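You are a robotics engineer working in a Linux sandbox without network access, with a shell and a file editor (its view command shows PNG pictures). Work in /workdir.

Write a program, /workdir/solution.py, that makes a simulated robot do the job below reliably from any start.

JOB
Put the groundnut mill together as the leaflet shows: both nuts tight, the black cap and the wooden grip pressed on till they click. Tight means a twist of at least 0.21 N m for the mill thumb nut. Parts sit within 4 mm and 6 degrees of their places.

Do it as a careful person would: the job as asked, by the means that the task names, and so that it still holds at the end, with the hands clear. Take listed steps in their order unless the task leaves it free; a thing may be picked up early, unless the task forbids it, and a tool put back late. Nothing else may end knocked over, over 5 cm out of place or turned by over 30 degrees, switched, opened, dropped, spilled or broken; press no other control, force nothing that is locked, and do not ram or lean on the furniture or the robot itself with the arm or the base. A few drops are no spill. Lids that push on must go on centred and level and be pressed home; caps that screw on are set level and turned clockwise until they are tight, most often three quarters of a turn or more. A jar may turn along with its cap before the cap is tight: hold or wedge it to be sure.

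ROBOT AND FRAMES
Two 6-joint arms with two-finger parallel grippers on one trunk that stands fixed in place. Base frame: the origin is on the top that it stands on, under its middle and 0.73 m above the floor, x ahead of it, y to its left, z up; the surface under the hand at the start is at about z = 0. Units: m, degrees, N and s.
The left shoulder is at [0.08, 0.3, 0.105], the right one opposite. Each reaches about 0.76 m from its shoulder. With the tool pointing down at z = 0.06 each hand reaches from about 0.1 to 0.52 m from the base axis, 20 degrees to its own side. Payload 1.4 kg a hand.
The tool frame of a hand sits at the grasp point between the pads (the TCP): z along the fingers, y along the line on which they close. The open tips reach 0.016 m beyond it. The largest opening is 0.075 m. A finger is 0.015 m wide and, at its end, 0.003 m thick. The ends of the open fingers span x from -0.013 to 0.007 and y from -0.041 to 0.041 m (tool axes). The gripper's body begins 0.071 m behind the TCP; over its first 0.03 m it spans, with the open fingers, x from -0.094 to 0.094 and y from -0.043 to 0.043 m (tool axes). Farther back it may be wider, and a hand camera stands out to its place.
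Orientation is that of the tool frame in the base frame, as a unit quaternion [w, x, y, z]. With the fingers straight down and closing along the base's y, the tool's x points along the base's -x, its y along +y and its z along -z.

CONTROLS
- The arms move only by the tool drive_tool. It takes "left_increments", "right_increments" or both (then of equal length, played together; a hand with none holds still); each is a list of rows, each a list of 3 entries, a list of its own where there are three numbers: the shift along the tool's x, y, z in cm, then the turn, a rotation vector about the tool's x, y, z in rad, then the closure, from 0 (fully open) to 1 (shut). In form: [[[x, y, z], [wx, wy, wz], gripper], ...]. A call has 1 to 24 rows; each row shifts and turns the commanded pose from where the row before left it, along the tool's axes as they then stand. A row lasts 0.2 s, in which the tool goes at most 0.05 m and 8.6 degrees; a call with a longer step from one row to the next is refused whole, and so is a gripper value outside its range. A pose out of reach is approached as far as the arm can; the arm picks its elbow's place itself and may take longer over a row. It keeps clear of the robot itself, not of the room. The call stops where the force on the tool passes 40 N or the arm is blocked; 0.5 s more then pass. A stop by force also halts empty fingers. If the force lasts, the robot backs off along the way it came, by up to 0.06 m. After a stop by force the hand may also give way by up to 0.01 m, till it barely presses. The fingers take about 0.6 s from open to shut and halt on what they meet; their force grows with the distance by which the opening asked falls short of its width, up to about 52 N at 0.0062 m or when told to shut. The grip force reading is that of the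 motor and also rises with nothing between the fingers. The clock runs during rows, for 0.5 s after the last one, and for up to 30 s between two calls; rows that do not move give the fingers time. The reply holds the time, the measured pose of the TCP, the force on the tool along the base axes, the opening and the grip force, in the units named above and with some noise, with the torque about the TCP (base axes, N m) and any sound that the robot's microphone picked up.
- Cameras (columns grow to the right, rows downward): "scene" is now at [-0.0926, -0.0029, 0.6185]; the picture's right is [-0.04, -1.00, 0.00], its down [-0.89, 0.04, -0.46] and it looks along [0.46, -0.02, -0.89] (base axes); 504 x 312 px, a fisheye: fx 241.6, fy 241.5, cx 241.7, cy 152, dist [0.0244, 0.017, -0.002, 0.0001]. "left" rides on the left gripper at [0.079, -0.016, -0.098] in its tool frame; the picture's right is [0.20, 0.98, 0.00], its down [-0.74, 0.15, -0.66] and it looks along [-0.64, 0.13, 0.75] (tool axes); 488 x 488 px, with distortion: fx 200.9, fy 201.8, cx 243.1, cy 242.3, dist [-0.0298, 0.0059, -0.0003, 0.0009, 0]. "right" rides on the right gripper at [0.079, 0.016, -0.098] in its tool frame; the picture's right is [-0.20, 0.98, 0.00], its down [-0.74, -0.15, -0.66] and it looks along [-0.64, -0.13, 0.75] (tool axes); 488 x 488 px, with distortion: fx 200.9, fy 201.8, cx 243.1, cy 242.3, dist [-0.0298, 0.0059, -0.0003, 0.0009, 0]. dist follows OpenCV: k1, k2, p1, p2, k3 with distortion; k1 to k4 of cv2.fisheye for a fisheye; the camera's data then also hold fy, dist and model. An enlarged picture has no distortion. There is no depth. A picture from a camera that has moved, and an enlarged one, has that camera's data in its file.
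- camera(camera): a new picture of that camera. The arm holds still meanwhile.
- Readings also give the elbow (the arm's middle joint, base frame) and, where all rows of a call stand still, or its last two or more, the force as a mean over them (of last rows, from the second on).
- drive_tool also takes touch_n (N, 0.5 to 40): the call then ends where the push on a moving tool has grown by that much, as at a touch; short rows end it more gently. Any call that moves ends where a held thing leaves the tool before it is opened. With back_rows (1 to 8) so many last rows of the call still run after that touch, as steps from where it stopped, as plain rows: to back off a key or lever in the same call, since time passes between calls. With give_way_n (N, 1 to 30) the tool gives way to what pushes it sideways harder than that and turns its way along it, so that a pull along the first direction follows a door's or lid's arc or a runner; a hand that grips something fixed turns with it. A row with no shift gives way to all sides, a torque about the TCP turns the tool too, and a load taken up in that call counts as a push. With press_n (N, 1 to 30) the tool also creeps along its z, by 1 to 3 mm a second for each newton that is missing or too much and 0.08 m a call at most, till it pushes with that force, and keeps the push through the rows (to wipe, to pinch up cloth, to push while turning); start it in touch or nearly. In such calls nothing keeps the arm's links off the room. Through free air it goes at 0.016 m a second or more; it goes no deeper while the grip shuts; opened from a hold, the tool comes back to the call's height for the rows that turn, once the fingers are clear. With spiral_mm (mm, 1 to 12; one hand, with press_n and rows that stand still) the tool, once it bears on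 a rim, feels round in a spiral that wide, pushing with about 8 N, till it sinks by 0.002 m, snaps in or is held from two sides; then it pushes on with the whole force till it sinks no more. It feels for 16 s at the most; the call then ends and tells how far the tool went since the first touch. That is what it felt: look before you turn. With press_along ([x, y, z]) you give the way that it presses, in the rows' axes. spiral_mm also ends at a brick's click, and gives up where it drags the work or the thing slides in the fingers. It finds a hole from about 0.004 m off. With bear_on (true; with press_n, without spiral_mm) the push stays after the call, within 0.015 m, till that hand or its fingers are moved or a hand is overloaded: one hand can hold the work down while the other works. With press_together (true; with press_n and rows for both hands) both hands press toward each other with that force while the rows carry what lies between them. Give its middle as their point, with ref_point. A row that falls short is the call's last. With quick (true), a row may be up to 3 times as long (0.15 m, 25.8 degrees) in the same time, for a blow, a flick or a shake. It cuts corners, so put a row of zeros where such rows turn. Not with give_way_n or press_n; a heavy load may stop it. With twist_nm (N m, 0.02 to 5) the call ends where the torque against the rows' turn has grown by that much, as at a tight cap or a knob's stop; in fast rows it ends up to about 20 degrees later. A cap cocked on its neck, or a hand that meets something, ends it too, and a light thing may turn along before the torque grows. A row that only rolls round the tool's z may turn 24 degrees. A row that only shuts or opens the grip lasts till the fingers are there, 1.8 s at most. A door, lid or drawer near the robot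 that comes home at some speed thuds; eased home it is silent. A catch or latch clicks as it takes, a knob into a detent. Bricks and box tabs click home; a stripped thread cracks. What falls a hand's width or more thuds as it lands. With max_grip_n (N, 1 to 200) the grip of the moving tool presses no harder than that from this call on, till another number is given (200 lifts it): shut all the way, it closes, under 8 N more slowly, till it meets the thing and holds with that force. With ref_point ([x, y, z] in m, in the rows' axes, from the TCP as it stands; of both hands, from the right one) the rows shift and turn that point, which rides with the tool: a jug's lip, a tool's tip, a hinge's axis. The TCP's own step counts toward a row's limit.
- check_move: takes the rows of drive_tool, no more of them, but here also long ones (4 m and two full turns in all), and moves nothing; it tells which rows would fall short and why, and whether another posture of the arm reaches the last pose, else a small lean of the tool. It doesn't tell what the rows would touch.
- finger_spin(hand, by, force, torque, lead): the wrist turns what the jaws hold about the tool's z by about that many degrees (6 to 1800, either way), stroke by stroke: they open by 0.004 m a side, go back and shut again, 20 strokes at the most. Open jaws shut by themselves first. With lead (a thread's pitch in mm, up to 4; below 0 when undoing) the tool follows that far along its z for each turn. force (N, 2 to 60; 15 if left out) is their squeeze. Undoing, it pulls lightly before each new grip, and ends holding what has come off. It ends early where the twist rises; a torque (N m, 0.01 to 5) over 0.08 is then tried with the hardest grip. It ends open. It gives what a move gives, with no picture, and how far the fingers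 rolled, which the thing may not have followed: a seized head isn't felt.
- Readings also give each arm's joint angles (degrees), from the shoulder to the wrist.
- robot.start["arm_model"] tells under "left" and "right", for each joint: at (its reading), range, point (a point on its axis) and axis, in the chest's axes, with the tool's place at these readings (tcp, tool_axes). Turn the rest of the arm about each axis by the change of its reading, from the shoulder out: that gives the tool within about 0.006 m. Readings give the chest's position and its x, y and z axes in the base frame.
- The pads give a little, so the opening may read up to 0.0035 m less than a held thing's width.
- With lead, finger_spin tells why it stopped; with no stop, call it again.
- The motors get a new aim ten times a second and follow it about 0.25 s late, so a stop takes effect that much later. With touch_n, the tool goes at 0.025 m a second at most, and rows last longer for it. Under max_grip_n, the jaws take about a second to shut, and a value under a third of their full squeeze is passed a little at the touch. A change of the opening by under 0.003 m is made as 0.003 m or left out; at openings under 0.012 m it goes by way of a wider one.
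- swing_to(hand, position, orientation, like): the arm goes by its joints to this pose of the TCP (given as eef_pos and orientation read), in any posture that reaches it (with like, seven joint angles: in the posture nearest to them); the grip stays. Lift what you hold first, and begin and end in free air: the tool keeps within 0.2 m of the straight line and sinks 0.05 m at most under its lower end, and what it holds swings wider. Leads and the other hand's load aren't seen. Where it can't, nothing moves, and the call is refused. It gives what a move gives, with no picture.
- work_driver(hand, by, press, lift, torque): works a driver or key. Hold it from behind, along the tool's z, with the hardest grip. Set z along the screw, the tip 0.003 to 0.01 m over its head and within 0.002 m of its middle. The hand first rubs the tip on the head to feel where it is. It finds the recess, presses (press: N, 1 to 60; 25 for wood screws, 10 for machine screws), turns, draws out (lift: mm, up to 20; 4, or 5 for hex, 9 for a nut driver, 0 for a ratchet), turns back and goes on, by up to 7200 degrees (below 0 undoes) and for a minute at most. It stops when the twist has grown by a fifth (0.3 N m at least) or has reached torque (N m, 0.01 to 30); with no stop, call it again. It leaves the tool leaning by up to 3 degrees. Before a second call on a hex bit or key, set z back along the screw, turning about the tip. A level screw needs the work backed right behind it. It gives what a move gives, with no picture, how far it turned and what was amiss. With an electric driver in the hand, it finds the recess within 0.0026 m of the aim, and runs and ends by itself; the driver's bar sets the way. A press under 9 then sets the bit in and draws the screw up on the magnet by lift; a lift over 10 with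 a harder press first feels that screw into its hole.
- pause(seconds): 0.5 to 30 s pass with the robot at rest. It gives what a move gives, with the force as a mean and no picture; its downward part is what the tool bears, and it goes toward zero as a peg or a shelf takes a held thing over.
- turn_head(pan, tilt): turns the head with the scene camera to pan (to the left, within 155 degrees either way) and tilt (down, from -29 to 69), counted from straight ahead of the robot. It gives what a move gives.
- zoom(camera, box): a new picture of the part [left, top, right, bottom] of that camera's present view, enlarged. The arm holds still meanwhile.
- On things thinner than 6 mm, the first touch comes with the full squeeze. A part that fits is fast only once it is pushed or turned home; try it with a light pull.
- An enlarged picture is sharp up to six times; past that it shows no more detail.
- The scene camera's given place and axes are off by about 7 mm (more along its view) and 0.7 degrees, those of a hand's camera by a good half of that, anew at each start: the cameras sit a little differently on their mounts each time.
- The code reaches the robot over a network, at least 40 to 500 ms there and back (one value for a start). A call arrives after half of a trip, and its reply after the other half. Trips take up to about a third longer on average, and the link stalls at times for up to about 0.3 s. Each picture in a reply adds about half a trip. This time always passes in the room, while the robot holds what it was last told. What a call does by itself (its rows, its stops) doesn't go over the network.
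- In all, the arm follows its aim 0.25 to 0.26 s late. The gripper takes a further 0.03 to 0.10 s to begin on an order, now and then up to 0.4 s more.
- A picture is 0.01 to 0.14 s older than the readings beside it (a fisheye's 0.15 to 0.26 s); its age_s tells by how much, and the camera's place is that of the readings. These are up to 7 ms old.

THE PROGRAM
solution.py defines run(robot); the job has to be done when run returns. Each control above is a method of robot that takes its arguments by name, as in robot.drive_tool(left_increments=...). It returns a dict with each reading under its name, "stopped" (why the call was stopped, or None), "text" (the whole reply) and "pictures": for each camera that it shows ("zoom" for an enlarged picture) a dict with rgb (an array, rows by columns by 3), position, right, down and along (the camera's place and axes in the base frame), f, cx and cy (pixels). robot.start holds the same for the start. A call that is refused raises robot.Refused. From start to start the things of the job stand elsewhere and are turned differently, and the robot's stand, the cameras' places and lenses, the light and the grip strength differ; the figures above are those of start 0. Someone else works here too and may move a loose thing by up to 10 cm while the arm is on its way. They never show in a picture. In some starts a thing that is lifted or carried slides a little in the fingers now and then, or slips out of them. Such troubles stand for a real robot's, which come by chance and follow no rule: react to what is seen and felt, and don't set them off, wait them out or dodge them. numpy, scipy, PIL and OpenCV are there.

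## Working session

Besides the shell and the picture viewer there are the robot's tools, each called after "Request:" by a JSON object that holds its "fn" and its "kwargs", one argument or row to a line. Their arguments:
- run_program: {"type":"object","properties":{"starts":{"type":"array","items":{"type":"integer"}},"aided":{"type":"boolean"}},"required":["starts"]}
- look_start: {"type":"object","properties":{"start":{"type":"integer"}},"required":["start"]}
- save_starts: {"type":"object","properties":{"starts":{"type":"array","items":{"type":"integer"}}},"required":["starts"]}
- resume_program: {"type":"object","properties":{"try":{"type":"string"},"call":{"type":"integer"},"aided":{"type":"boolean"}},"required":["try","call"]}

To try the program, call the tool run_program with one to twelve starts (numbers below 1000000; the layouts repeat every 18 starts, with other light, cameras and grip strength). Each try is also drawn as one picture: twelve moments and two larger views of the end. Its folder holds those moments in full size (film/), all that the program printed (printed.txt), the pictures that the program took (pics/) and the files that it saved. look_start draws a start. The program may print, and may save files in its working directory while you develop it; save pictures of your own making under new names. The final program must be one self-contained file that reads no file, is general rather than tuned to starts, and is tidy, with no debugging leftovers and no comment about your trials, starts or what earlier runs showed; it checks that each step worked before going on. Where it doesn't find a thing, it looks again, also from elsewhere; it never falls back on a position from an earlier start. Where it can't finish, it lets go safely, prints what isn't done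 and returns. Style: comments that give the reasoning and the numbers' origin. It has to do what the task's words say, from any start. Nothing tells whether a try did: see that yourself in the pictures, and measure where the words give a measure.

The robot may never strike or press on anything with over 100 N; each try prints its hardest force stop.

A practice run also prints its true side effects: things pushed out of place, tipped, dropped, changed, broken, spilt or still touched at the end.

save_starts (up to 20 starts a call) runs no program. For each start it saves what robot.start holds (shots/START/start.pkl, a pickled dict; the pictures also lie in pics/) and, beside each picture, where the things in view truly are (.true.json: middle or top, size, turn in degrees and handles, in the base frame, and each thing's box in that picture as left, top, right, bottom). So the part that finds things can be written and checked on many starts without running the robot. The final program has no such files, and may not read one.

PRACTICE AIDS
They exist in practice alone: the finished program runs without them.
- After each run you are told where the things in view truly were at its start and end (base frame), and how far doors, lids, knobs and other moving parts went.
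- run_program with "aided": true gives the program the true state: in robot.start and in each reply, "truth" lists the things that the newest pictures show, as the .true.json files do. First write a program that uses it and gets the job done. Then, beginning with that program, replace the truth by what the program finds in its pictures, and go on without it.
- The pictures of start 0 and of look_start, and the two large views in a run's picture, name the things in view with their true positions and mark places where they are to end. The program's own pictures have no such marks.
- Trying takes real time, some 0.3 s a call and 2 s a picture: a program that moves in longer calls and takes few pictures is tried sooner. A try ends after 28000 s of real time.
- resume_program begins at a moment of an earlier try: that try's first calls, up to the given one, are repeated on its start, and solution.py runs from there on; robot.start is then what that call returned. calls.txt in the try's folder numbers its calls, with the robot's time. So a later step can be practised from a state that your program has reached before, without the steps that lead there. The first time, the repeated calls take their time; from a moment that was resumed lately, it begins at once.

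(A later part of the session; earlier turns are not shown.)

```bash
cd /workdir/dev; cat p1_geom.py p2_vision.py p3_models.py
```

```text
import numpy as np
import cv2
from scipy.optimize import least_squares
from scipy.sparse.csgraph import dijkstra
from scipy.spatial import ConvexHull, cKDTree
from scipy.spatial.transform import Rotation

# ----------------------------------------------------------------------------
# Poses are 4 x 4 matrices. Lengths are metres; MM and DEG make numbers legible.
# ----------------------------------------------------------------------------
MM, DEG = 1e-3, np.pi / 180
UP = np.array([0.0, 0.0, 1.0])


def unit(v):
    v = np.asarray(v, float)
    return v / np.maximum(np.linalg.norm(v, axis=-1, keepdims=True), 1e-12)


def length(v):
    return float(np.linalg.norm(v))


def wrap(angle, period=2 * np.pi):
    return (angle + period / 2) % period - period / 2


def turn(vector):
    return cv2.Rodrigues(np.asarray(vector, float))[0]


def turn_of(matrix):
    return Rotation.from_matrix(matrix[:3, :3]).as_rotvec()


def pose(place=(0, 0, 0), axes=None):
    T = np.eye(4)
    T[:3, 3] = place
    if axes is not None:
        T[:3, :3] = axes
    return T


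def upright(place, yaw=0.0):
    return pose(place, turn(UP * yaw))


def inverse(T):
    return pose(-T[:3, :3].T @ T[:3, 3], T[:3, :3].T)


def carry(T, points):
    return np.asarray(points, float) @ T[:3, :3].T + T[:3, 3]


def shifted(T, by):
    return pose(T[:3, 3] + by, T[:3, :3])


def turned_about(T, vector, point):
    R = turn(vector)
    return pose(R @ (T[:3, 3] - point) + point, R @ T[:3, :3])


def yaw_of(T):
    return float(np.arctan2(T[1, 0], T[0, 0]))


def angle_between(a, b):
    return float(np.arctan2(length(np.cross(a, b)), np.dot(a, b)))


def swing(a, b):
    """The shortest turn that takes direction a to direction b."""
    return unit(np.cross(a, b)) * angle_between(a, b)


def around(points, margin):
    """The points, each moved by a margin in all six directions."""
    return np.vstack([points + margin * way for way in np.vstack([np.eye(3), -np.eye(3)])])


def blend(A, B, share):
    return pose(A[:3, 3] + share * (B[:3, 3] - A[:3, 3]),
                A[:3, :3] @ turn(share * turn_of(inverse(A) @ B)))


# ----------------------------------------------------------------------------
# Solids. Each gives its edges as seen from an eye, and what a ray meets first.
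# ----------------------------------------------------------------------------
def line_points(a, b, step):
    n = max(int(round(length(b - a) / step)), 1)
    share = (np.arange(n)[:, None] + 0.5) / n
    return a + share * (b - a), np.tile(unit(b - a), (n, 1))


class Lathe:
    """A turned solid. The profile lists (radius, height) in mm; a third entry
    of 0 marks a rounded corner, which shows no edge of its own."""

    def __init__(self, profile, at=(0, 0), colour=None, outline=True):
        self.r = np.array([p[0] for p in profile]) * MM
        self.z = np.array([p[1] for p in profile]) * MM
        self.sharp = [len(p) < 3 or p[2] for p in profile]
        self.at = np.array([at[0], at[1], 0]) * MM
        self.colour, self.outline = colour, outline

    def hull(self):
        a = np.arange(12) * np.pi / 6
        return np.vstack([np.c_[r * np.cos(a), r * np.sin(a), 0 * a + z]
                          for r, z in zip(self.r, self.z)]) + self.at

    def skin(self, step):
        rings = []
        for r0, z0, r1, z1 in zip(self.r, self.z, self.r[1:], self.z[1:]):
            for share in np.linspace(0, 1, int(np.hypot(r1 - r0, z1 - z0) / step) + 2):
                r, z = r0 + share * (r1 - r0), z0 + share * (z1 - z0)
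                a = np.linspace(0, 2 * np.pi, int(2 * np.pi * r / step) + 3)[1:]
                rings.append(np.c_[r * np.cos(a), r * np.sin(a), 0 * a + z])
        return np.vstack(rings) + self.at

    def edges(self, eye, step):
        found = []
        for r, z, sharp in zip(self.r, self.z, self.sharp):
            if sharp and r > 0:
                n = max(int(2 * np.pi * r / step), 12)
                a = (np.arange(n) + 0.5) * 2 * np.pi / n
                found.append((np.c_[r * np.cos(a), r * np.sin(a), 0 * a + z] + self.at,
                              np.c_[-np.sin(a), np.cos(a), 0 * a]))
        e = eye - self.at
        for r0, z0, r1, z1 in zip(self.r, self.z, self.r[1:], self.z[1:]):
            if z1 <= z0 or not self.outline:
                continue  # flats and bores have no outline
            # A cone's outline is where its tangent plane holds the eye.
            c = (r0 + (r1 - r0) * (e[2] - z0) / (z1 - z0)) / max(np.hypot(e[0], e[1]), 1e-9)
            if abs(c) < 1:
                for a in np.arctan2(e[1], e[0]) + np.array([-1, 1]) * np.arccos(c):
                    out = np.array([np.cos(a), np.sin(a), 0])
                    found.append(line_points(self.at + r0 * out + z0 * UP,
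                                             self.at + r1 * out + z1 * UP, step))
        return found

    def hit(self, origin, rays):
        """Distance along each unit ray to the surface (inf for a miss)."""
        o = origin - self.at
        best = np.full(len(rays), np.inf)
        dz, flat = rays[:, 2], rays[:, 0] ** 2 + rays[:, 1] ** 2
        across, start = rays[:, :2] @ o[:2], o[0] ** 2 + o[1] ** 2
        with np.errstate(all="ignore"):
            for r0, z0, r1, z1 in zip(self.r, self.z, self.r[1:], self.z[1:]):
                if z0 == z1:
                    t = (z0 - o[2]) / dz
                    rr = start + 2 * t * across + t * t * flat
                    ok = (t > 0) & (rr >= min(r0, r1) ** 2) & (rr <= max(r0, r1) ** 2)
                    best = np.where(ok & (t < best), t, best)
                    continue
                k = (r1 - r0) / (z1 - z0)
                m = r0 + k * (o[2] - z0)
                a, b = flat - (k * dz) ** 2, across - m * k * dz
                root = np.sqrt(b * b - a * (start - m * m))
                for t in ((-b - root) / a, (-b + root) / a):
                    z = o[2] + t * dz
                    ok = (t > 0) & (z >= min(z0, z1)) & (z <= max(z0, z1))
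                    best = np.where(ok & (t < best), t, best)
        return best


class Block:
    """A convex solid between two polygons with corresponding corners (mm)."""

    def __init__(self, bottom, top, colour=None, posts=True, drawn=True):
        self.bottom, self.top = np.array(bottom, float) * MM, np.array(top, float) * MM
        self.colour, self.posts, self.drawn = colour, posts, drawn
        b, t, n = self.bottom, self.top, len(bottom)
        faces = [b[:3], t[:3]] + [(b[i], b[(i + 1) % n], t[i]) for i in range(n)]
        normals = unit([np.cross(f[1] - f[0], f[2] - f[0]) for f in faces])
        inward = np.array([f[0] for f in faces]) - self.hull().mean(0)
        self.normals = normals * np.sign(np.sum(normals * inward, 1))[:, None]
        self.limits = (self.hull() @ self.normals.T).max(0)

    def hull(self):
        return np.vstack([self.bottom, self.top])

    def skin(self, step):
        middle = self.top.mean(0)
        rings = []
        for a, b in ((self.bottom, self.top), (self.top, 0 * self.top + middle)):
            count = int(np.linalg.norm(b - a, axis=1).max() / step) + 2
            rings += [a + share * (b - a) for share in np.linspace(0, 1, count)]
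        return np.vstack([np.linspace(p, q, int(length(q - p) / step) + 2)
                          for ring in rings for p, q in zip(ring, np.roll(ring, 1, 0))])

    def edges(self, eye, step):
        if not self.drawn:
            return []
        b, t, n = self.bottom, self.top, len(self.top)
        lines = [(ring[i], ring[(i + 1) % n]) for ring in (b, t) for i in range(n)]
        if self.posts:
            lines += list(zip(b, t))
        return [line_points(p, q, step) for p, q in lines]

    def hit(self, origin, rays):
        speed = rays @ self.normals.T
        with np.errstate(all="ignore"):
            t = (self.limits - self.normals @ origin) / speed
        enter = np.where(speed < 0, t, -np.inf).max(1)
        leave = np.where(speed > 0, t, np.inf).min(1)
        return np.where((enter < leave) & (enter > 0), enter, np.inf)


def prism(outline, z0, z1, colour=None, **how):
    return Block([(x, y, z0) for x, y in outline], [(x, y, z1) for x, y in outline], colour, **how)


def box(x0, x1, y0, y1, z0, z1, colour=None, **how):
    return prism([(x0, y0), (x1, y0), (x1, y1), (x0, y1)], z0, z1, colour, **how)


def rounded(half_x, half_y, radius):
    return [(sx * (half_x - radius) + radius * np.cos(a), sy * (half_y - radius) + radius * np.sin(a))
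            for k, (sx, sy) in enumerate([(1, 1), (-1, 1), (-1, -1), (1, -1)])
            for a in (k + np.linspace(0, 1, 4)) * np.pi / 2]


def hexagon(flats, at=(0, 0)):
    a = np.arange(6) * np.pi / 3
    return np.c_[np.cos(a), np.sin(a)] * flats / np.sqrt(3) + at


def first_hit(scene, eye, rays):
    """Distance along rays to a scene, which is a list of (solids, pose)."""
    best = np.full(len(rays), np.inf)
    for solids, T in scene:
        origin, local = carry(inverse(T), eye), rays @ T[:3, :3]
        for solid in solids:
            best = np.minimum(best, solid.hit(origin, local))
    return best


def hull_of(solids):
    return np.vstack([solid.hull() for solid in solids])


def skin_of(solids, step):
    """Points on the solids' surfaces, about one to a cube of side `step`."""
    points = np.vstack([solid.skin(step) for solid in solids])
    return points[np.unique(np.round(points / (0.7 * step)), axis=0, return_index=True)[1]]


# ----------------------------------------------------------------------------
# Pictures, and fitting a model's edges to them.
# ----------------------------------------------------------------------------
class View:
    """A picture with its camera. eye is the camera's pose (right, down, along)."""

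    def __init__(self, picture, eye=None):
        self.rgb = np.asarray(picture["rgb"])
        self.height, self.width = self.rgb.shape[:2]
        self.focal = np.array([picture["f"], picture.get("fy", picture["f"])], float)
        self.centre = np.array([picture["cx"], picture["cy"]], float)
        self.model, self.dist = picture.get("model"), picture.get("dist")
        axes = np.array([picture["right"], picture["down"], picture["along"]], float).T
        u, _, vt = np.linalg.svd(axes)
        self.eye = pose(picture["position"], u @ vt) if eye is None else eye
        # Logarithms make an edge as strong in shade as in bright light.
        self.log = cv2.GaussianBlur(np.log(self.rgb.astype(np.float32) + 12), (0, 0), 0.8)

    def project(self, points):
        c = carry(inverse(self.eye), np.atleast_2d(points))
        xy = c[..., :2] / np.maximum(c[..., 2:], 1e-3)
        rr = np.sum(xy * xy, -1, keepdims=True) if self.model else None
        if self.model == "fisheye":
            a = np.arctan(np.sqrt(rr))
            xy = unit(xy) * a * (1 + sum(k * a ** (2 * i + 2) for i, k in enumerate(self.dist)))
        elif self.model:
            k1, k2, p1, p2 = self.dist[:4]
            x, y, rr = xy[:, :1], xy[:, 1:], np.minimum(rr, 4.0)
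            xy = xy * (1 + k1 * rr + k2 * rr * rr) + np.hstack(
                [2 * p1 * x * y + p2 * (rr + 2 * x * x), p1 * (rr + 2 * y * y) + 2 * p2 * x * y])
        return xy * self.focal + self.centre

    def inside(self, pixels, margin=0):
        return np.all((pixels >= margin) & (pixels <= np.array([self.width, self.height]) - 1 - margin), -1)

    def box_around(self, points):
        """A square box for zoom that holds the points, as far as the picture goes."""
        pixels = np.clip(self.project(points), 0, [self.width, self.height])
        side = int(np.clip(np.ptp(pixels, axis=0).max(), 84, self.height))  # 84 px: six times enlarged
        corner = (pixels.min(0) + pixels.max(0) - side) / 2
        left, top = np.clip(corner, 0, [self.width - side, self.height - side]).astype(int).tolist()
        return [left, top, left + side, top + side]

    def pick(self, image, pixels, beyond):
        """The image's values at the nearest pixels; `beyond` outside of it."""
        column = np.clip(pixels[..., 0] + 0.5, 0, self.width - 1).astype(int)
        row = np.clip(pixels[..., 1] + 0.5, 0, self.height - 1).astype(int)
        return np.where(self.inside(pixels), image[row, column], beyond)

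    def sample(self, image, pixels):
        pixels = np.asarray(pixels, np.float32)
        return cv2.remap(image, pixels[..., 0], pixels[..., 1], cv2.INTER_LINEAR,
                         borderMode=cv2.BORDER_REPLICATE)


def visible_edges(view, solids, T, others, spacing=5.0):
    """Points on the edges that the view shows of a model at T, with their
    directions, about `spacing` pixels apart."""
    eye = view.eye[:3, 3]
    local_eye = carry(inverse(T), eye)
    found = []
    for solid in solids:
        step = spacing * length(solid.hull().mean(0) - local_eye) / view.focal[0]
        found += solid.edges(local_eye, step)
    points = carry(T, np.vstack([p for p, _ in found]))
    along = np.vstack([d for _, d in found]) @ T[:3, :3].T
    keep = view.inside(view.project(points), 3) & ((points - eye) @ view.eye[:3, 2] > 0.02)
    points, along = points[keep], along[keep]
    far = np.linalg.norm(points - eye, axis=1)
    keep = first_hit([(solids, T)] + list(others), eye, unit(points - eye)) > far - 0.7 * MM
    return points[keep], along[keep]


def edge_normals(view, points, along):
    pixels = view.project(points)
    tangent = unit(view.project(points + 0.2 * MM * along) - pixels)
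    return pixels, tangent, np.c_[-tangent[:, 1], tangent[:, 0]]


def edge_profiles(view, pixels, tangent, normal, reach):
    """How much like an edge (0 to 1) the picture is at each whole pixel up to
    `reach` along each normal, and that edge's offset to a fraction of a pixel."""
    offsets = np.arange(-reach - 2, reach + 3, dtype=float)
    line = pixels[:, None] + offsets[None, :, None] * normal[:, None]
    strips = [view.sample(view.log, line + s * tangent[:, None]) for s in (-1.5, 0, 1.5)]
    mean = sum(strips) / 3
    across = np.linalg.norm(mean[:, 2:] - mean[:, :-2], axis=2) / 2
    lengthwise = np.linalg.norm(strips[2] - strips[0], axis=2)[:, 2:-2] / 3
    left, mid, right = across[:, :-2], across[:, 1:-1], across[:, 2:]
    peak = (mid > left) & (mid >= right)
    fine = offsets[2:-2] + np.where(peak, (right - left) / (2 * (2 * mid - left - right) + 1e-9), 0)
    # Sensor grain gives slopes of about 0.015 a pixel; clear edges 0.05 and more.
    strength = mid ** 2 / (mid ** 2 + 0.04 ** 2 + (2 * lengthwise) ** 2)
    return np.where(peak, strength, 0), fine


def fit(views, solids, T, others=(), spread=(5 * MM, 3 * DEG), prior=None, reach=4 * MM, pivot=None):
    """Moves the model from T until its edges lie on the pictures' edges.

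    Each edge point is drawn to the picture's edges within a window that
    narrows from `reach` to about a pixel. `spread` is how far the model may
    plausibly be from `prior`: shift and turn, each one number or one for each
    axis of the frame, about `pivot` (else the model's middle). Returns the pose, the share of the edges that the
    pictures bear out, and the covariance (shift, turn) about the model's middle."""
    prior = T if prior is None else prior
    hull = hull_of(solids)
    middle = (hull.min(0) + hull.max(0)) / 2 if pivot is None else pivot
    stiffness = np.diag(1 / np.r_[np.ones(3) * spread[0], np.ones(3) * spread[1]] ** 2)
    support, H = 0.0, stiffness
    for stage in range(7):
        gathered = []
        centre = carry(T, middle)
        for view in views:
            points, along = visible_edges(view, solids, T, others)
            if len(points) < 5:
                continue
            pixels, tangent, normal = edge_normals(view, points, along)
            scale = view.focal[0] / length(points.mean(0) - view.eye[:3, 3])
            window = max(reach * scale * 0.55 ** stage if stage < 5 else 0, 1.2)
            strength, offset = edge_profiles(view, pixels, tangent, normal, int(min(2 * window + 2, 60)))
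            slope = np.stack([np.sum((view.project(points + 1e-4 * e) - pixels) * normal, 1) / 1e-4
                              for e in np.eye(3)], 1)
            gathered.append((np.hstack([slope, np.cross(points - centre, slope)]), strength, offset, window))
        if not gathered:
            return T, 0.0, np.linalg.inv(stiffness)
        away = np.r_[centre - carry(prior, middle), turn_of(T @ inverse(prior))]
        step = np.zeros(6)
        for _ in range(5):
            H, g, borne = stiffness.copy(), -stiffness @ (away + step), []
            for J, strength, offset, window in gathered:
                miss = offset - (J @ step)[:, None]
                pull = strength * np.exp(-0.5 * (miss / window) ** 2)
                total = pull.sum(1) + 0.15  # the 0.15 stands for "no edge here"
                # Neighbouring points err alike, so each counts as 2 px off at best.
                weight = pull.sum(1) / total / (4 + window ** 2)
                H += J.T @ (J * weight[:, None])
                g += J.T @ ((pull * miss).sum(1) / total / (4 + window ** 2))
                borne.append(pull.max(1))
            step += np.linalg.solve(H, g)
        support = float(np.concatenate(borne).mean())
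        T = shifted(turned_about(T, step[3:], centre), step[:3])
    return T, support, np.linalg.inv(H)


def edge_support(view, solids, T, others):
    """The share of a model's visible edges that the picture shows where they should be."""
    points, along = visible_edges(view, solids, T, others)
    if len(points) < 5:
        return 0.0
    return float(edge_profiles(view, *edge_normals(view, points, along), 2)[0].max(1).mean())


def slide_to_edges(view, solids, T, others, reach):
    """Slides the model across the view, by up to `reach`, to where its edges
    match best. Returns the pose there and the match (0 to 1)."""
    depth = (carry(T, hull_of(solids).mean(0)) - view.eye[:3, 3]) @ view.eye[:3, 2]
    points, along = visible_edges(view, solids, T, others, spacing=8)
    if len(points) < 8:
        return T, 0.0
    pixels, _, normal = edge_normals(view, points, along)
    span = reach * view.focal[0] / depth
    stride = max(span / 24, 1.0)
    soft = cv2.GaussianBlur(view.log, (0, 0), 0.7 * stride)
    slopes = [cv2.Sobel(soft, -1, 1 - i, i) * (stride + 1) / 16 for i in (0, 1)]
    steps = np.arange(-span, span + stride / 2, stride)
    shifts = np.stack(np.meshgrid(steps, steps), -1).reshape(-1, 2)
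    at = pixels + shifts[:, None]
    gx, gy = (view.sample(slope, at) for slope in slopes)
    across = np.sum((gx * normal[:, :1] + gy * normal[:, 1:]) ** 2, 2)
    lengthwise = np.sum((gy * normal[:, :1] - gx * normal[:, 1:]) ** 2, 2)
    match = (across / (across + 0.04 ** 2 + 4 * lengthwise)).mean(1)
    best = int(np.argmax(match))
    return shifted(T, view.eye[:3, :2] @ (shifts[best] * depth / view.focal)), float(match[best])


def locate(view, solids, T, others, spread, reach, pivot=None):
    """Fits a model that may be up to `reach` from T. Returns its pose and support."""
    starts = (T, slide_to_edges(view, solids, T, others, reach)[0])
    return max((fit([view], solids, start, others, spread, T, 3 * MM, pivot)[:2] for start in starts),
               key=lambda f: f[1])


# ----------------------------------------------------------------------------
# The mill's parts (mm), measured in enlarged pictures. Each stands on z = 0.
# ----------------------------------------------------------------------------
POST = 72  # the posts' distance from the middle

STAND = [box(-100, 100, -65, 65, 2, 19.5, "wood"),
         prism(rounded(90, 52, 18), 19.5, 28, "red", posts=False),
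         Lathe([(13.8, 28), (13.8, 61, 0), (12.8, 62), (6.9, 62), (5.3, 60.4), (5.3, 30, 0)], colour="red")]
for end in (-POST, POST):
    STAND += [Lathe([(9.2, 28), (7.8, 38, 0), (7.8, 119), (0, 119)], (end, 0), "red"),
              Lathe([(4.2, 119), (4.2, 151.5, 0), (3.8, 151.6, 0), (3.8, 175, 0), (2, 178, 0), (0, 178)], (end, 0))]

HOLDER = [box(-40, 40, -35, 35, 0, 45, "wood")]

MODELS = {
    "bowl": [Lathe([(51, 0), (57, 32.7), (58.5, 34.3, 0), (57.5, 35.9, 0), (55.9, 33.8), (49, 5.3), (18.9, 5.3),
                    (18.9, 24), (15.1, 24), (15.1, 0)], colour="light")],
    "spindle": [Lathe([(3.5, 0, 0), (5, 1.5, 0), (5, 159), (0, 159)]), prism(hexagon(8.7), 159, 172.6),
                Lathe([(3.6, 172.6, 0), (3.6, 182.7, 0), (2.7, 185.3, 0), (1.2, 187, 0), (0, 187)])],
    "lower burr": [Lathe([(27.6, 0), (27.6, 15), (5.5, 15), (5.5, 0)], colour="dark")],
    "upper burr": [Lathe([(27.6, 0), (27.6, 14.8), (12.6, 14.8), (12.6, 19.5, 0), (11.1, 21), (5.5, 21),
                          (5.5, 0)], colour="light")],
    "worm": [Lathe([(0, 0), (9.5, 0), (9.5, 34), (5.6, 34), (5.6, 0, 0)], colour="light"),
             Lathe([(9.5, 3, 0), (12.1, 5, 0), (12.1, 27, 0), (9.5, 30, 0)], colour="light", outline=False)],
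    "hopper": [Lathe([(23, 0), (53, 42), (53, 48), (49.6, 48), (20.5, 0)], colour="red")],
    "bridge": [box(-62, -10, -6.8, 6.8, 1, 13, "light"), box(10, 62, -6.8, 6.8, 1, 13, "light")],
    "nut": [Lathe([(0, 0), (8.5, 0), (8.5, 6, 0), (14.6, 6), (14.6, 18, 0), (13.9, 19), (4.1, 19), (4.1, 1, 0)],
                  colour="gold")],
    "collar": [Lathe([(11, 0), (11, 30), (6.8, 30), (5.4, 28.6), (5.4, 0)], colour="light")],
    "crank": [Lathe([(12, 0), (12, 15), (5, 15, 0), (5, 0, 0)], colour="red"),
              box(10, 82, -6.7, 6.7, 1.5, 11.5, "red"),
              Lathe([(0, 0), (11.4, 0), (11.4, 15), (0, 15)], (92, 0), "red"),
              Lathe([(3.8, 15), (3.8, 38, 0), (2.3, 40.6, 0), (0, 41)], (92, 0))],
    "cap": [Lathe([(0, 0), (11, 0), (11, 16), (6.5, 19.7, 0), (0, 20)], colour="dark")],
    "grip": [Lathe([(0, 0), (11, 0, 0), (11.8, 1), (11.8, 28, 0), (14.2, 42, 0), (12, 54.3, 0), (8, 56, 0),
                    (0, 56)], colour="wood")],
}
for end in (-1, 1):
    MODELS["hopper"] += [Lathe([(5.2, 26.5), (11, 26.5), (11, 52.5), (5.2, 52.5), (5.2, 26.6, 0)], (end * POST, 0), "red"),
                         box(*sorted([end * 51, end * 62]), -5.4, 5.4, 35, 46, "red")]
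for x, bore in ((-POST, 5.2), (0, 5.6), (POST, 5.2)):
    MODELS["bridge"].append(Lathe([(12, 0), (12, 14), (bore, 14), (bore, 0)], (x, 0), "light"))


def hand_solids(opening):
    """What of its own hand the hand camera sees, a little oversize (tool axes)."""
    solids = [box(-94, 13, -52, 52, -101, -62)]
    for s in (-1, 1):
        def section(x0, x1, thick, z):
            y = s * (opening / MM / 2 - 0.6)
            return [(x0, y, z), (x1, y, z), (x1, y + s * thick, z), (x0, y + s * min(thick, 9), z)]
        knuckle = section(-18, 8.5, 7, -5)
        solids += [Block(section(-2, 8, 4, 17), knuckle), Block(knuckle, section(-62, 11, 28, -62))]
    return solids


class Kind:
    """A sort of part. period is the turn about its axis after which it looks the
    same (0 for a round part); shade is a grey's (cool, bright), see Colours."""

    def __init__(self, name, solids, colour, period=0.0, shade=None, bore=None):
        self.name, self.solids, self.colour = name, solids, colour
        self.period, self.shade = period, shade
        self.bore = bore and [Lathe([bore, (bore[0], bore[1] - 1, 0)])]
        hull = hull_of(solids)
        self.middle = (hull.min(0) + hull.max(0)) / 2
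        self.size = float(np.max(hull.max(0) - self.middle))
        self.skin = skin_of(solids, 4 * MM)
        # Points of the main colour: a few well within the part, many on its skin, and its corners.
        painted = [s for s in solids if s.colour == colour] or solids
        skins = [(skin_of([s], self.size / 3), s.hull().mean(0)) for s in painted]
        self.core = np.vstack([skin + 3 * MM * unit(middle - skin) for skin, middle in skins])
        self.patch = skin_of(painted, self.size / 8)
        self.corners = hull_of(painted)[ConvexHull(hull_of(painted)).vertices]


KINDS = {k.name: k for k in [
    Kind("plate", STAND[1:3], "red", np.pi), Kind("holder", HOLDER, "wood", np.pi),
    Kind("bowl", MODELS["bowl"], "light", shade=(0.11, 0.0)),
    Kind("spindle", MODELS["spindle"], "light"),
    Kind("lower burr", MODELS["lower burr"], "dark", shade=(0.2, -0.5), bore=(5.5, 15)),
    Kind("upper burr", MODELS["upper burr"], "light", shade=(0.19, 0.05), bore=(5.5, 21)),
    Kind("worm", MODELS["worm"], "light", shade=(0.17, -0.1)),
    Kind("hopper", MODELS["hopper"], "red", np.pi),
    Kind("bridge", MODELS["bridge"], "light", np.pi, shade=(0.19, 0.05)),
    Kind("nut", MODELS["nut"], "gold"),
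    Kind("collar", MODELS["collar"], "light", shade=(0.09, 0.2)),
    Kind("crank", MODELS["crank"], "red", 2 * np.pi),
    Kind("cap", MODELS["cap"], "dark", shade=(0.19, -0.75)),
    Kind("grip", MODELS["grip"], "wood")]}
```

```bash
cd /workdir/dev; cat p4_kin.py p5_find.py p6_arm.py
```

```text
# ----------------------------------------------------------------------------
# The arm's geometry.
# ----------------------------------------------------------------------------
def spins(axis, angles):
    """Rotation matrices about one coordinate axis, for an array of angles."""
    R = np.zeros(np.shape(angles) + (3, 3))
    i, j = (axis + 1) % 3, (axis + 2) % 3
    R[..., axis, axis] = 1
    R[..., i, i] = R[..., j, j] = np.cos(angles)
    R[..., j, i], R[..., i, j] = np.sin(angles), -np.sin(angles)
    return R


MOVING = [0, 1, 3, 4, 5, 6]  # of the seven joints in the readings, the third is fixed
LEVEL_HAND = np.array([[0, 0, 1], [0, 1, 0], [-1, 0, 0]], float)  # fingers along x, camera below


def hand_axes(heading, tilt, roll=0.0):
    """Tool axes with the fingers `tilt` from straight down, towards `heading`."""
    return turn(UP * heading) @ spins(1, np.pi / 2 - tilt) @ spins(0, roll) @ LEVEL_HAND


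class Linkage:
    """Closed-form kinematics for arrays of poses. The six joints are: azimuth,
    upper arm's elevation, elbow bend, wrist bend, wrist yaw and roll."""

    def __init__(self, model, chest):
        point, axis = np.array(model["point"]) + chest, unit(model["axis"])
        self.base, shoulder, elbow, wrist = point[0], point[1], point[3], point[4]
        ends = np.linalg.lstsq(np.c_[axis[5], -axis[6]], point[6] - point[5], rcond=None)[0]
        cross = point[6] + ends[1] * axis[6]  # where the yaw and roll axes meet
        tool = pose(np.array(model["tcp"]) + chest, np.array(model["tool_axes"]).T)
        self.shoulder = np.array([length((shoulder - self.base)[:2]), shoulder[2]])
        self.links = length(elbow - shoulder), length(wrist - elbow), length(cross - wrist)
        self.offset = -carry(inverse(tool), cross)
        now = self.joints(tool)
        room = (np.array(model["range"]) - np.array(model["at"])[:, None])[MOVING] * DEG
        # Each joint's sense follows from its axis; these are the axes of mine.
        side = np.array([-np.sin(now[0]), np.cos(now[0]), 0])
        mine = [UP, -side, side, side, np.cross(unit(cross - wrist), side), tool[:3, 2]]
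        self.sense = np.sign(np.sum(axis[MOVING] * mine, 1))
        self.zero = now - self.sense * np.array(model["at"])[MOVING] * DEG
        self.low, self.high = np.sort(now[:, None] + self.sense[:, None] * room, 1).T

    def from_readings(self, degrees):
        return self.zero + self.sense * np.array(degrees)[MOVING] * DEG

    def joints(self, T):
        """Joint angles for tool poses; NaN where the arm is too short."""
        R = T[..., :3, :3]
        w = T[..., :3, 3] - R @ self.offset - [*self.base[:2], 0]
        azimuth = np.arctan2(w[..., 1], w[..., 0])
        local = spins(2, -azimuth) @ R @ LEVEL_HAND.T
        yaw = np.arcsin(np.clip(local[..., 1, 0], -1, 1))
        pitch = np.arctan2(local[..., 2, 0], local[..., 0, 0])
        roll = np.arctan2(-local[..., 1, 2], local[..., 1, 1])
        upper, fore, short = self.links
        out = np.hypot(w[..., 0], w[..., 1]) - self.shoulder[0] - short * np.cos(pitch)
        up = w[..., 2] - self.shoulder[1] - short * np.sin(pitch)
        with np.errstate(invalid="ignore"):
            bend = np.arccos((out ** 2 + up ** 2 - upper ** 2 - fore ** 2) / (2 * upper * fore))
        lift = np.arctan2(up, out) + np.arctan2(fore * np.sin(bend), upper + fore * np.cos(bend))
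        return np.stack([azimuth, lift, bend, wrap(lift - bend - pitch), yaw, roll], -1)

    def skeleton(self, q):
        """Shoulder, elbow, wrist and wrist cross for joint angles."""
        slopes = np.cumsum(q[..., 1:4] * [1, -1, -1], -1)
        steps = np.stack([np.cos(slopes), np.sin(slopes)], -1) * np.array(self.links)[:, None]
        plane = self.shoulder + np.cumsum(np.concatenate([0 * steps[..., :1, :], steps], -2), -2)
        return np.stack([self.base[0] + plane[..., 0] * np.cos(q[..., :1]),
                         self.base[1] + plane[..., 0] * np.sin(q[..., :1]), plane[..., 1]], -1)

    def tool(self, q):
        q = np.asarray(q, float)
        T = np.zeros(q.shape[:-1] + (4, 4))
        T[..., :3, :3] = (spins(2, q[..., 0]) @ spins(1, q[..., 2] + q[..., 3] - q[..., 1])
                          @ spins(2, q[..., 4]) @ spins(0, q[..., 5]) @ LEVEL_HAND)
        T[..., :3, 3] = self.skeleton(q)[..., 3, :] + T[..., :3, :3] @ self.offset
        T[..., 3, 3] = 1
        return T

    def slack(self, q):
        """How far the joints are from their nearest stop (negative: out of reach).
        A nearly straight elbow counts as a stop, as the arm is unsteady there."""
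        room = np.minimum(q - self.low, self.high - q).min(-1)
        return np.nan_to_num(np.minimum(room, q[..., 2] - 18 * DEG), nan=-1.0)


# ----------------------------------------------------------------------------
# Finding things on the table by colour, outline and edges.
# ----------------------------------------------------------------------------
def stitched(tiles, focal=850.0):
    """One picture from enlarged pictures that a camera took without moving."""
    ends = [(np.array([[0, 0], t["rgb"].shape[1::-1]]) - [t["cx"], t["cy"]]) / t["f"] for t in tiles]
    low, high = np.min(ends, (0, 1)), np.max(ends, (0, 1))
    size = tuple(int(n) for n in (high - low) * focal)
    total, weight = 0, 1e-6
    for tile in tiles:
        k = focal / tile["f"]
        warp = np.c_[np.eye(2) * k, -low * focal - k * np.array([tile["cx"], tile["cy"]])]
        ramps = [np.minimum(np.arange(n) + 1, n - np.arange(n)) for n in tile["rgb"].shape[:2]]
        share = cv2.warpAffine(np.minimum.outer(*ramps).astype(np.float32) ** 2, warp, size)[..., None]
        total += share * cv2.warpAffine(tile["rgb"], warp, size, borderMode=cv2.BORDER_REPLICATE)
        weight += share
    return dict(tiles[0], rgb=(total / weight).astype(np.uint8), f=focal, cx=-low[0] * focal, cy=-low[1] * focal)


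class Colours:
    """Sorts a view's pixels by their colour against the green table's, which
    cancels the camera's cast and the light. warm is log(red / green), cool is
    log(blue / green) and bright is log(green), each less the table's."""

    def __init__(self, view):
        log = cv2.GaussianBlur(view.log, (0, 0), 0.7)
        r, g, b = log.transpose(2, 0, 1)
        green = (g - r > 0.07) & (2 * g - r - b > 0.08) & (g > 3.6)
        r, g, b = (log - (np.median(log[green], 0) if green.any() else 0)).transpose(2, 0, 1)
        self.warm, self.cool, self.bright = r - g, b - g, g
        self.blank = view.rgb.max(2) == 0
        # Measured (warm, cool): table within 0.06 of nought, greys (0.17, 0.1 to 0.2),
        # wood (0.42, -0.1 to -0.25), brass (0.38, -0.67), red paint (0.9, 0.1).
        red = self.warm > 0.6
        gold = ~red & (self.cool < -0.38) & (self.warm > 0.12)
        wood = ~red & ~gold & (self.warm > 0.29) & (self.cool < 0.03)
        # Black gloss mirrors the table's green, but darker than any shadow.
        self.table = ~gold & (0.7 * self.warm + 0.3 * self.cool < 0.085) & (self.bright > -0.8)
        grey = ~(red | gold | wood | self.table | self.blank)
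        self.masks = {"red": red, "gold": gold, "wood": wood,
                      "light": grey & (self.bright > -0.65), "dark": grey & (self.bright < -0.15)}


def silhouette(view, scene, grown=0):
    """The pixels that the scene's solids cover, widened by `grown` pixels."""
    mask = np.zeros((view.height, view.width), np.uint8)
    for solids, T in scene:
        for solid in solids:
            points = carry(T, solid.hull())
            if np.max((points - view.eye[:3, 3]) @ view.eye[:3, 2]) > 0.01:
                cv2.fillConvexPoly(mask, cv2.convexHull(np.round(view.project(points)).astype(np.int32)), 1)
    return cv2.dilate(mask, np.ones((2 * grown + 1,) * 2, np.uint8)) > 0


def outline_match(view, image, kind, poses, fine=True):
    """For each pose, the image's mean within the part's outline less that just
    outside it. For an image that is 1 on the part's colour, a true pose gives about 1."""
    def seen(points, poses):
        return view.project(points @ poses[:, :3, :3].transpose(0, 2, 1) + poses[:, None, :3, 3])

    scores = view.pick(image, seen(kind.patch if fine else kind.core, poses), 0.5).mean(1)
    likely = scores > (0 if fine else 0.55)
    angles = np.linspace(0, 2 * np.pi, 33 if fine else 13)[1:]
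    ways = np.c_[np.cos(angles), np.sin(angles)]
    corners = seen(kind.corners, poses[likely])
    rim = np.take_along_axis(corners, np.argmax(corners @ ways.T, 1)[..., None], 1)
    rim = np.concatenate([rim, (rim + np.roll(rim, 1, 1)) / 2], 1)
    ways = np.vstack([ways, unit(ways + np.roll(ways, 1, 0))])
    scale = view.focal[0] / np.linalg.norm(poses[likely, :3, 3] - view.eye[:3, 3], axis=1)
    scores[likely] -= view.pick(image, rim + ways * scale[:, None, None] * (2 if fine else 5) * MM, 0.5).mean(1)
    return np.where(likely, scores, 0)


def grid(low, high, step):
    x, y = np.meshgrid(*[np.arange(a, b + step / 2, step) for a, b in zip(low[:2], high[:2])])
    return np.c_[x.ravel(), y.ravel(), 0 * x.ravel()]


def search(view, colours, kind, rest, low, high, known, yaws=None, count=1):
    """Looks for a part that rests on the table in the pose `rest`, at any turn,
    with its middle between the corners low and high. `known` is the scene of
    things already placed. Returns (score, pose) for the likely spots, best first."""
    image = colours.masks[kind.colour].astype(np.float32)
    image[silhouette(view, known, 1) | colours.blank] = 0.5
    middle = carry(rest, kind.middle)
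    if yaws is None:
        period = kind.period if rest[2, 2] ** 2 > 0.9 else 2 * np.pi
        yaws = np.arange(0, period + 1e-6, min(7 * MM / kind.size, 15 * DEG))
    spots = grid(low, high, np.clip(kind.size / 10, 3 * MM, 7 * MM)) + middle[2] * UP
    # Only spots near a rim of the right colour can hold the part.
    span = int(kind.size * view.focal[0] / length(spots.mean(0) - view.eye[:3, 3])) | 1
    share = view.pick(cv2.blur((image > 0.7).astype(np.float32), (span, span)), view.project(spots), 0)
    spots = spots[(share > 0.04) & (view.pick(cv2.dilate(colours.table.astype(np.uint8), np.ones((3 * span,) * 2)),
                                             view.project(spots), 0) > 0)]
    if len(spots) == 0:
        return []
    poses = np.tile([upright((0, 0, 0), yaw) @ shifted(rest, -middle) for yaw in yaws], (len(spots), 1, 1, 1))
    poses[..., :3, 3] += spots[:, None]
    scores = np.stack([outline_match(view, image, kind, poses[:, j], False) for j in range(len(yaws))], 1)
    found = []
    while len(found) < 14 and scores.max() > 0.25 and sum(f[0] > 1.35 for f in found) < count:
        i, j = np.unravel_index(np.argmax(scores), scores.shape)
        # Trying the other quarter turns too tells the ends and sides of a nearly even part apart.
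        quarters = range(int(round((yaws[-1] - yaws[0]) / (np.pi / 2))) or 1)
        starts = [turned_about(poses[i, j], n * np.pi / 2 * UP, spots[i]) for n in quarters]
        found.append(max((judged(view, colours, image, kind, T, known) for T in starts), key=lambda f: f[0]))
        scores[np.linalg.norm(spots - spots[i], axis=1) < kind.size + 8 * MM] = 0
    return sorted(found, key=lambda f: -f[0])


def judged(view, colours, image, kind, T, known):
    """Fits the part's edges from T. The score adds outline and edges, each up to
    1, and takes off for a grey of the wrong shade."""
    for step in (3 * MM, 2 * MM, 1 * MM):
        turns = (0, -0.7, 0.7) if kind.period or abs(T[2, 2]) < 0.9 else (0,)
        near = np.array([shifted(turned_about(T, UP * n * step / kind.size, carry(T, kind.middle)), by)
                         for by in grid([-step] * 2, [step] * 2, step) for n in turns])
        scores = outline_match(view, image, kind, near)
        T = near[np.argmax(scores)]
    if scores.max() < 0.3:
        return float(scores.max()), T
    spread = ([3 * MM, 3 * MM, 0.3 * MM], [0.2 * DEG, 0.2 * DEG, 5 * DEG])
    T, support, _ = max((fit([view], kind.solids, T, known, spread, reach=reach * MM) for reach in (1.5, 4)),
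                        key=lambda f: f[1])
    if kind.bore:
        # The bore is what tells a burr from the cooker's discs of the same size.
        support = (support + edge_support(view, kind.bore, T, known)) / 2
    score = outline_match(view, image, kind, T[None])[0] + support
    if kind.shade is not None:
        pixels = view.project(carry(T, kind.patch))
        pixels = pixels[view.pick(image, pixels, 0) > 0.7]
        if len(pixels):
            cool, bright = (np.percentile(view.pick(i, pixels, 0), 60) for i in (colours.cool, colours.bright))
            score -= max(abs(cool - kind.shade[0]) - 0.03, 0) * 6 + max(abs(bright - kind.shade[1]) - 0.25, 0) * 2
    return float(score), T


# ----------------------------------------------------------------------------
# Driving an arm accurately in spite of its soft, sticky joints.
# ----------------------------------------------------------------------------
WIDEST = 0.075


class Trouble(Exception):
    """A step did not work out; the message says what was seen or felt."""


class Arm:
    """Poses given to and got from an Arm are true ones: the motors' reading,
    corrected by `bias` (a turn in tool axes) and `drift`, which pictures supply."""

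    # A joint follows only once its aim is this far beyond it (measured in small steps).
    PLAY = np.array([0.05, 0.1, 0.1, 0.75, 0.6, 0.7]) * DEG

    def __init__(self, robot, side):
        self.robot, self.side = robot, side
        self.linkage = Linkage(robot.start["arm_model"][side], np.array(robot.start["chest position"]))
        self.bias, self.drift = np.eye(4), np.zeros(3)
        self.read(robot.start)
        self.aim, self.gap = self.q.copy(), WIDEST
        self.lean = np.zeros(6)  # how much of its play each joint has taken up, -1 to 1
        self.lens = View(robot.start["pictures"][side])
        self.given_mount = inverse(self.linkage.tool(self.q)) @ self.lens.eye
        self.mount = self.given_mount
        self.at_mill = None  # bias and drift at the mill, once that has been seen

    def read(self, reply):
        w, x, y, z = reply[self.side + "_orientation"]
        self.q = self.linkage.joints(pose(reply[self.side + "_eef_pos"], Rotation.from_quat([x, y, z, w]).as_matrix()))
        self.opening = reply[self.side + "_opening"]
        self.force = np.array(reply[self.side + "_wrist_force"])
        self.torque = np.array(reply[self.side + "_wrist_torque"])
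        self.reply = reply

    @property
    def tool(self):
        return self.tools(self.q)

    def tools(self, q):
        T = self.linkage.tool(q) @ self.bias
        T[..., :3, 3] += self.drift
        return T

    def joints(self, T):
        T = np.array(T)
        T[..., :3, 3] -= self.drift
        return self.linkage.joints(T @ inverse(self.bias))

    def is_at(self, T):
        """Takes note that the tool truly is at T."""
        reading = self.linkage.tool(self.q)
        self.bias, self.drift = pose(axes=reading[:3, :3].T @ T[:3, :3]), T[:3, 3] - reading[:3, 3]

    def hand(self):
        """The hand as an entry of a scene: it hides things from its camera."""
        return hand_solids(self.opening), self.tool

    def look(self, points):
        """An enlarged picture of the given points from the hand's camera."""
        self.lens.eye = self.tool @ self.mount
        view = View(self.robot.zoom(camera=self.side, box=self.lens.box_around(points))["pictures"]["zoom"])
        # The wrist creeps on after a move; the picture tells where it has got to.
        self.q = self.linkage.joints(view.eye @ inverse(self.given_mount))
        view.eye = self.tool @ self.mount
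        return view

    def find_mount(self):
        """Places the camera on the hand by the two open fingertips, which must
        show dark against a plain ground. Their corners lie at `tips`."""
        tips = np.array([[6.5, side * (self.opening / MM / 2 + 1.3), 15.5] for side in (-1, 1)]) * MM
        view = self.look(carry(self.tool, np.vstack([tips + [0, side * 0.022, 0] for side in (-1, 1)])))
        view.eye = self.given_mount
        grey = view.rgb.mean(2)
        dark = np.argwhere(grey < 0.55 * np.median(grey))[:, ::-1]
        seen = []
        for pixel in view.project(tips):
            near = dark[np.linalg.norm(dark - pixel, axis=1) < 0.1 * view.focal[0]]
            if len(near) < 50:
                raise Trouble(f"the {self.side} fingertips do not show")
            seen.append(near[near[:, 1] < near[:, 1].min() + 4].mean(0))
        offset = least_squares(lambda by: (view.project(tips + by * MM) - seen).ravel(), np.zeros(3)).x
        self.mount = shifted(self.given_mount, -offset * MM)

    def send(self, aims, gaps=None, **how):
        """Plays joint aims as rows of drive_tool. Returns why it stopped, or None."""
        rows, last = [], self.aim
        for aim, gap in zip(aims, gaps or [self.gap] * len(aims)):
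            whole = inverse(self.linkage.tool(last)) @ self.linkage.tool(aim)
            # A row may go 50 mm and 8.6 degrees at most.
            count = int(max(length(whole[:3, 3]) / 0.044, length(turn_of(whole)) / (7.5 * DEG))) + 1
            between = np.linspace(last, aim, count + 1)
            for a, b in zip(between, between[1:]):
                step = inverse(self.linkage.tool(a)) @ self.linkage.tool(b)
                rows.append((b, gap, [(step[:3, 3] * 100).tolist(), turn_of(step).tolist(), 1 - gap / WIDEST]))
            last = aim
        self.heard = ""
        for first in range(0, len(rows), 24):
            some = rows[first:first + 24]
            self.read(self.robot.drive_tool(**{self.side + "_increments": [row for _, _, row in some]}, **how))
            self.heard += self.reply["text"]
            for aim, self.gap, _ in some:
                self.lean = np.clip(self.lean + (aim - self.aim) / self.PLAY / 2, -1, 1)
                self.aim = aim
            if self.reply["stopped"] or "commanded pose is now the measured" in self.reply["text"]:
                self.aim, self.lean = self.q.copy(), np.zeros(6)
                return self.reply["stopped"] or "it fell short"
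        return None

    def follow(self, path, gaps=None, **how):
        """Takes the joints along a path, aiming ahead of each by its play."""
        sag = self.aim - self.q - self.lean * self.PLAY
        aims, lean = [], self.lean
        for before, q in zip([self.q, *path], path):
            # The play is crossed gradually, or the readings' scatter would make it hunt.
            lean = np.clip(lean + (q - before) / (0.3 * DEG), -1, 1)
            aims.append(q + sag + lean * self.PLAY)
        stopped = self.send(aims + aims[-1:], gaps and gaps + gaps[-1:], **how)
        if not stopped:
            self.lean = lean
        return stopped

    def through(self, poses, **how):
        path = self.joints(poses)
        if np.min(self.linkage.slack(path)) < -1 * DEG:
            raise Trouble("a move would leave the arm's reach")
        return self.follow(path, **how)

    def line(self, goal, speed=0.05, **how):
        """Moves the tool straight to a pose, at `speed` in m/s."""
        start = self.tool
        far = max(length(goal[:3, 3] - start[:3, 3]), 0.15 * length(turn_of(inverse(start) @ goal)))
        count = int(far / (0.2 * speed)) + 1
        return self.through([blend(start, goal, (n + 1) / count) for n in range(count)], **how)

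    def nudge(self, point, by, rows=1, **how):
        """Shifts a point of the tool (tool axes) by the three big joints alone. They have
        hardly any play, so this is the exact way to go a few millimetres."""
        nudged = self.tools(self.q + np.eye(6)[:3] * 1e-4)
        slopes = np.array([carry(T, point) - carry(self.tool, point) for T in nudged]).T / 1e-4
        step = np.r_[np.linalg.solve(slopes, by), 0, 0, 0]
        return self.send([self.aim + step * min(n / rows, 1) for n in range(1, rows + 2)], **how)

    def settle(self, goal, point=(0, 0, 0), within=0.9 * MM):
        """Brings the tool to a pose, above all its `point` (tool axes)."""
        for attempt in range(4):
            miss = carry(goal, point) - carry(self.tool, point)
            if attempt < 2 and (length(turn_of(inverse(goal) @ self.tool)) > 0.9 * DEG or length(miss) > 5 * MM):
                stopped = self.line(goal)
            elif length(miss) > within:
                stopped = self.nudge(point, miss * (1 if length(miss) > 2 * MM else 0.7))
            else:
                return
            if stopped:
                raise Trouble(f"the {self.side} hand was stopped: {stopped}")

    def set_gap(self, gap, **how):
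        return self.send([self.aim], [float(np.clip(gap, 0, WIDEST))], **how)
```

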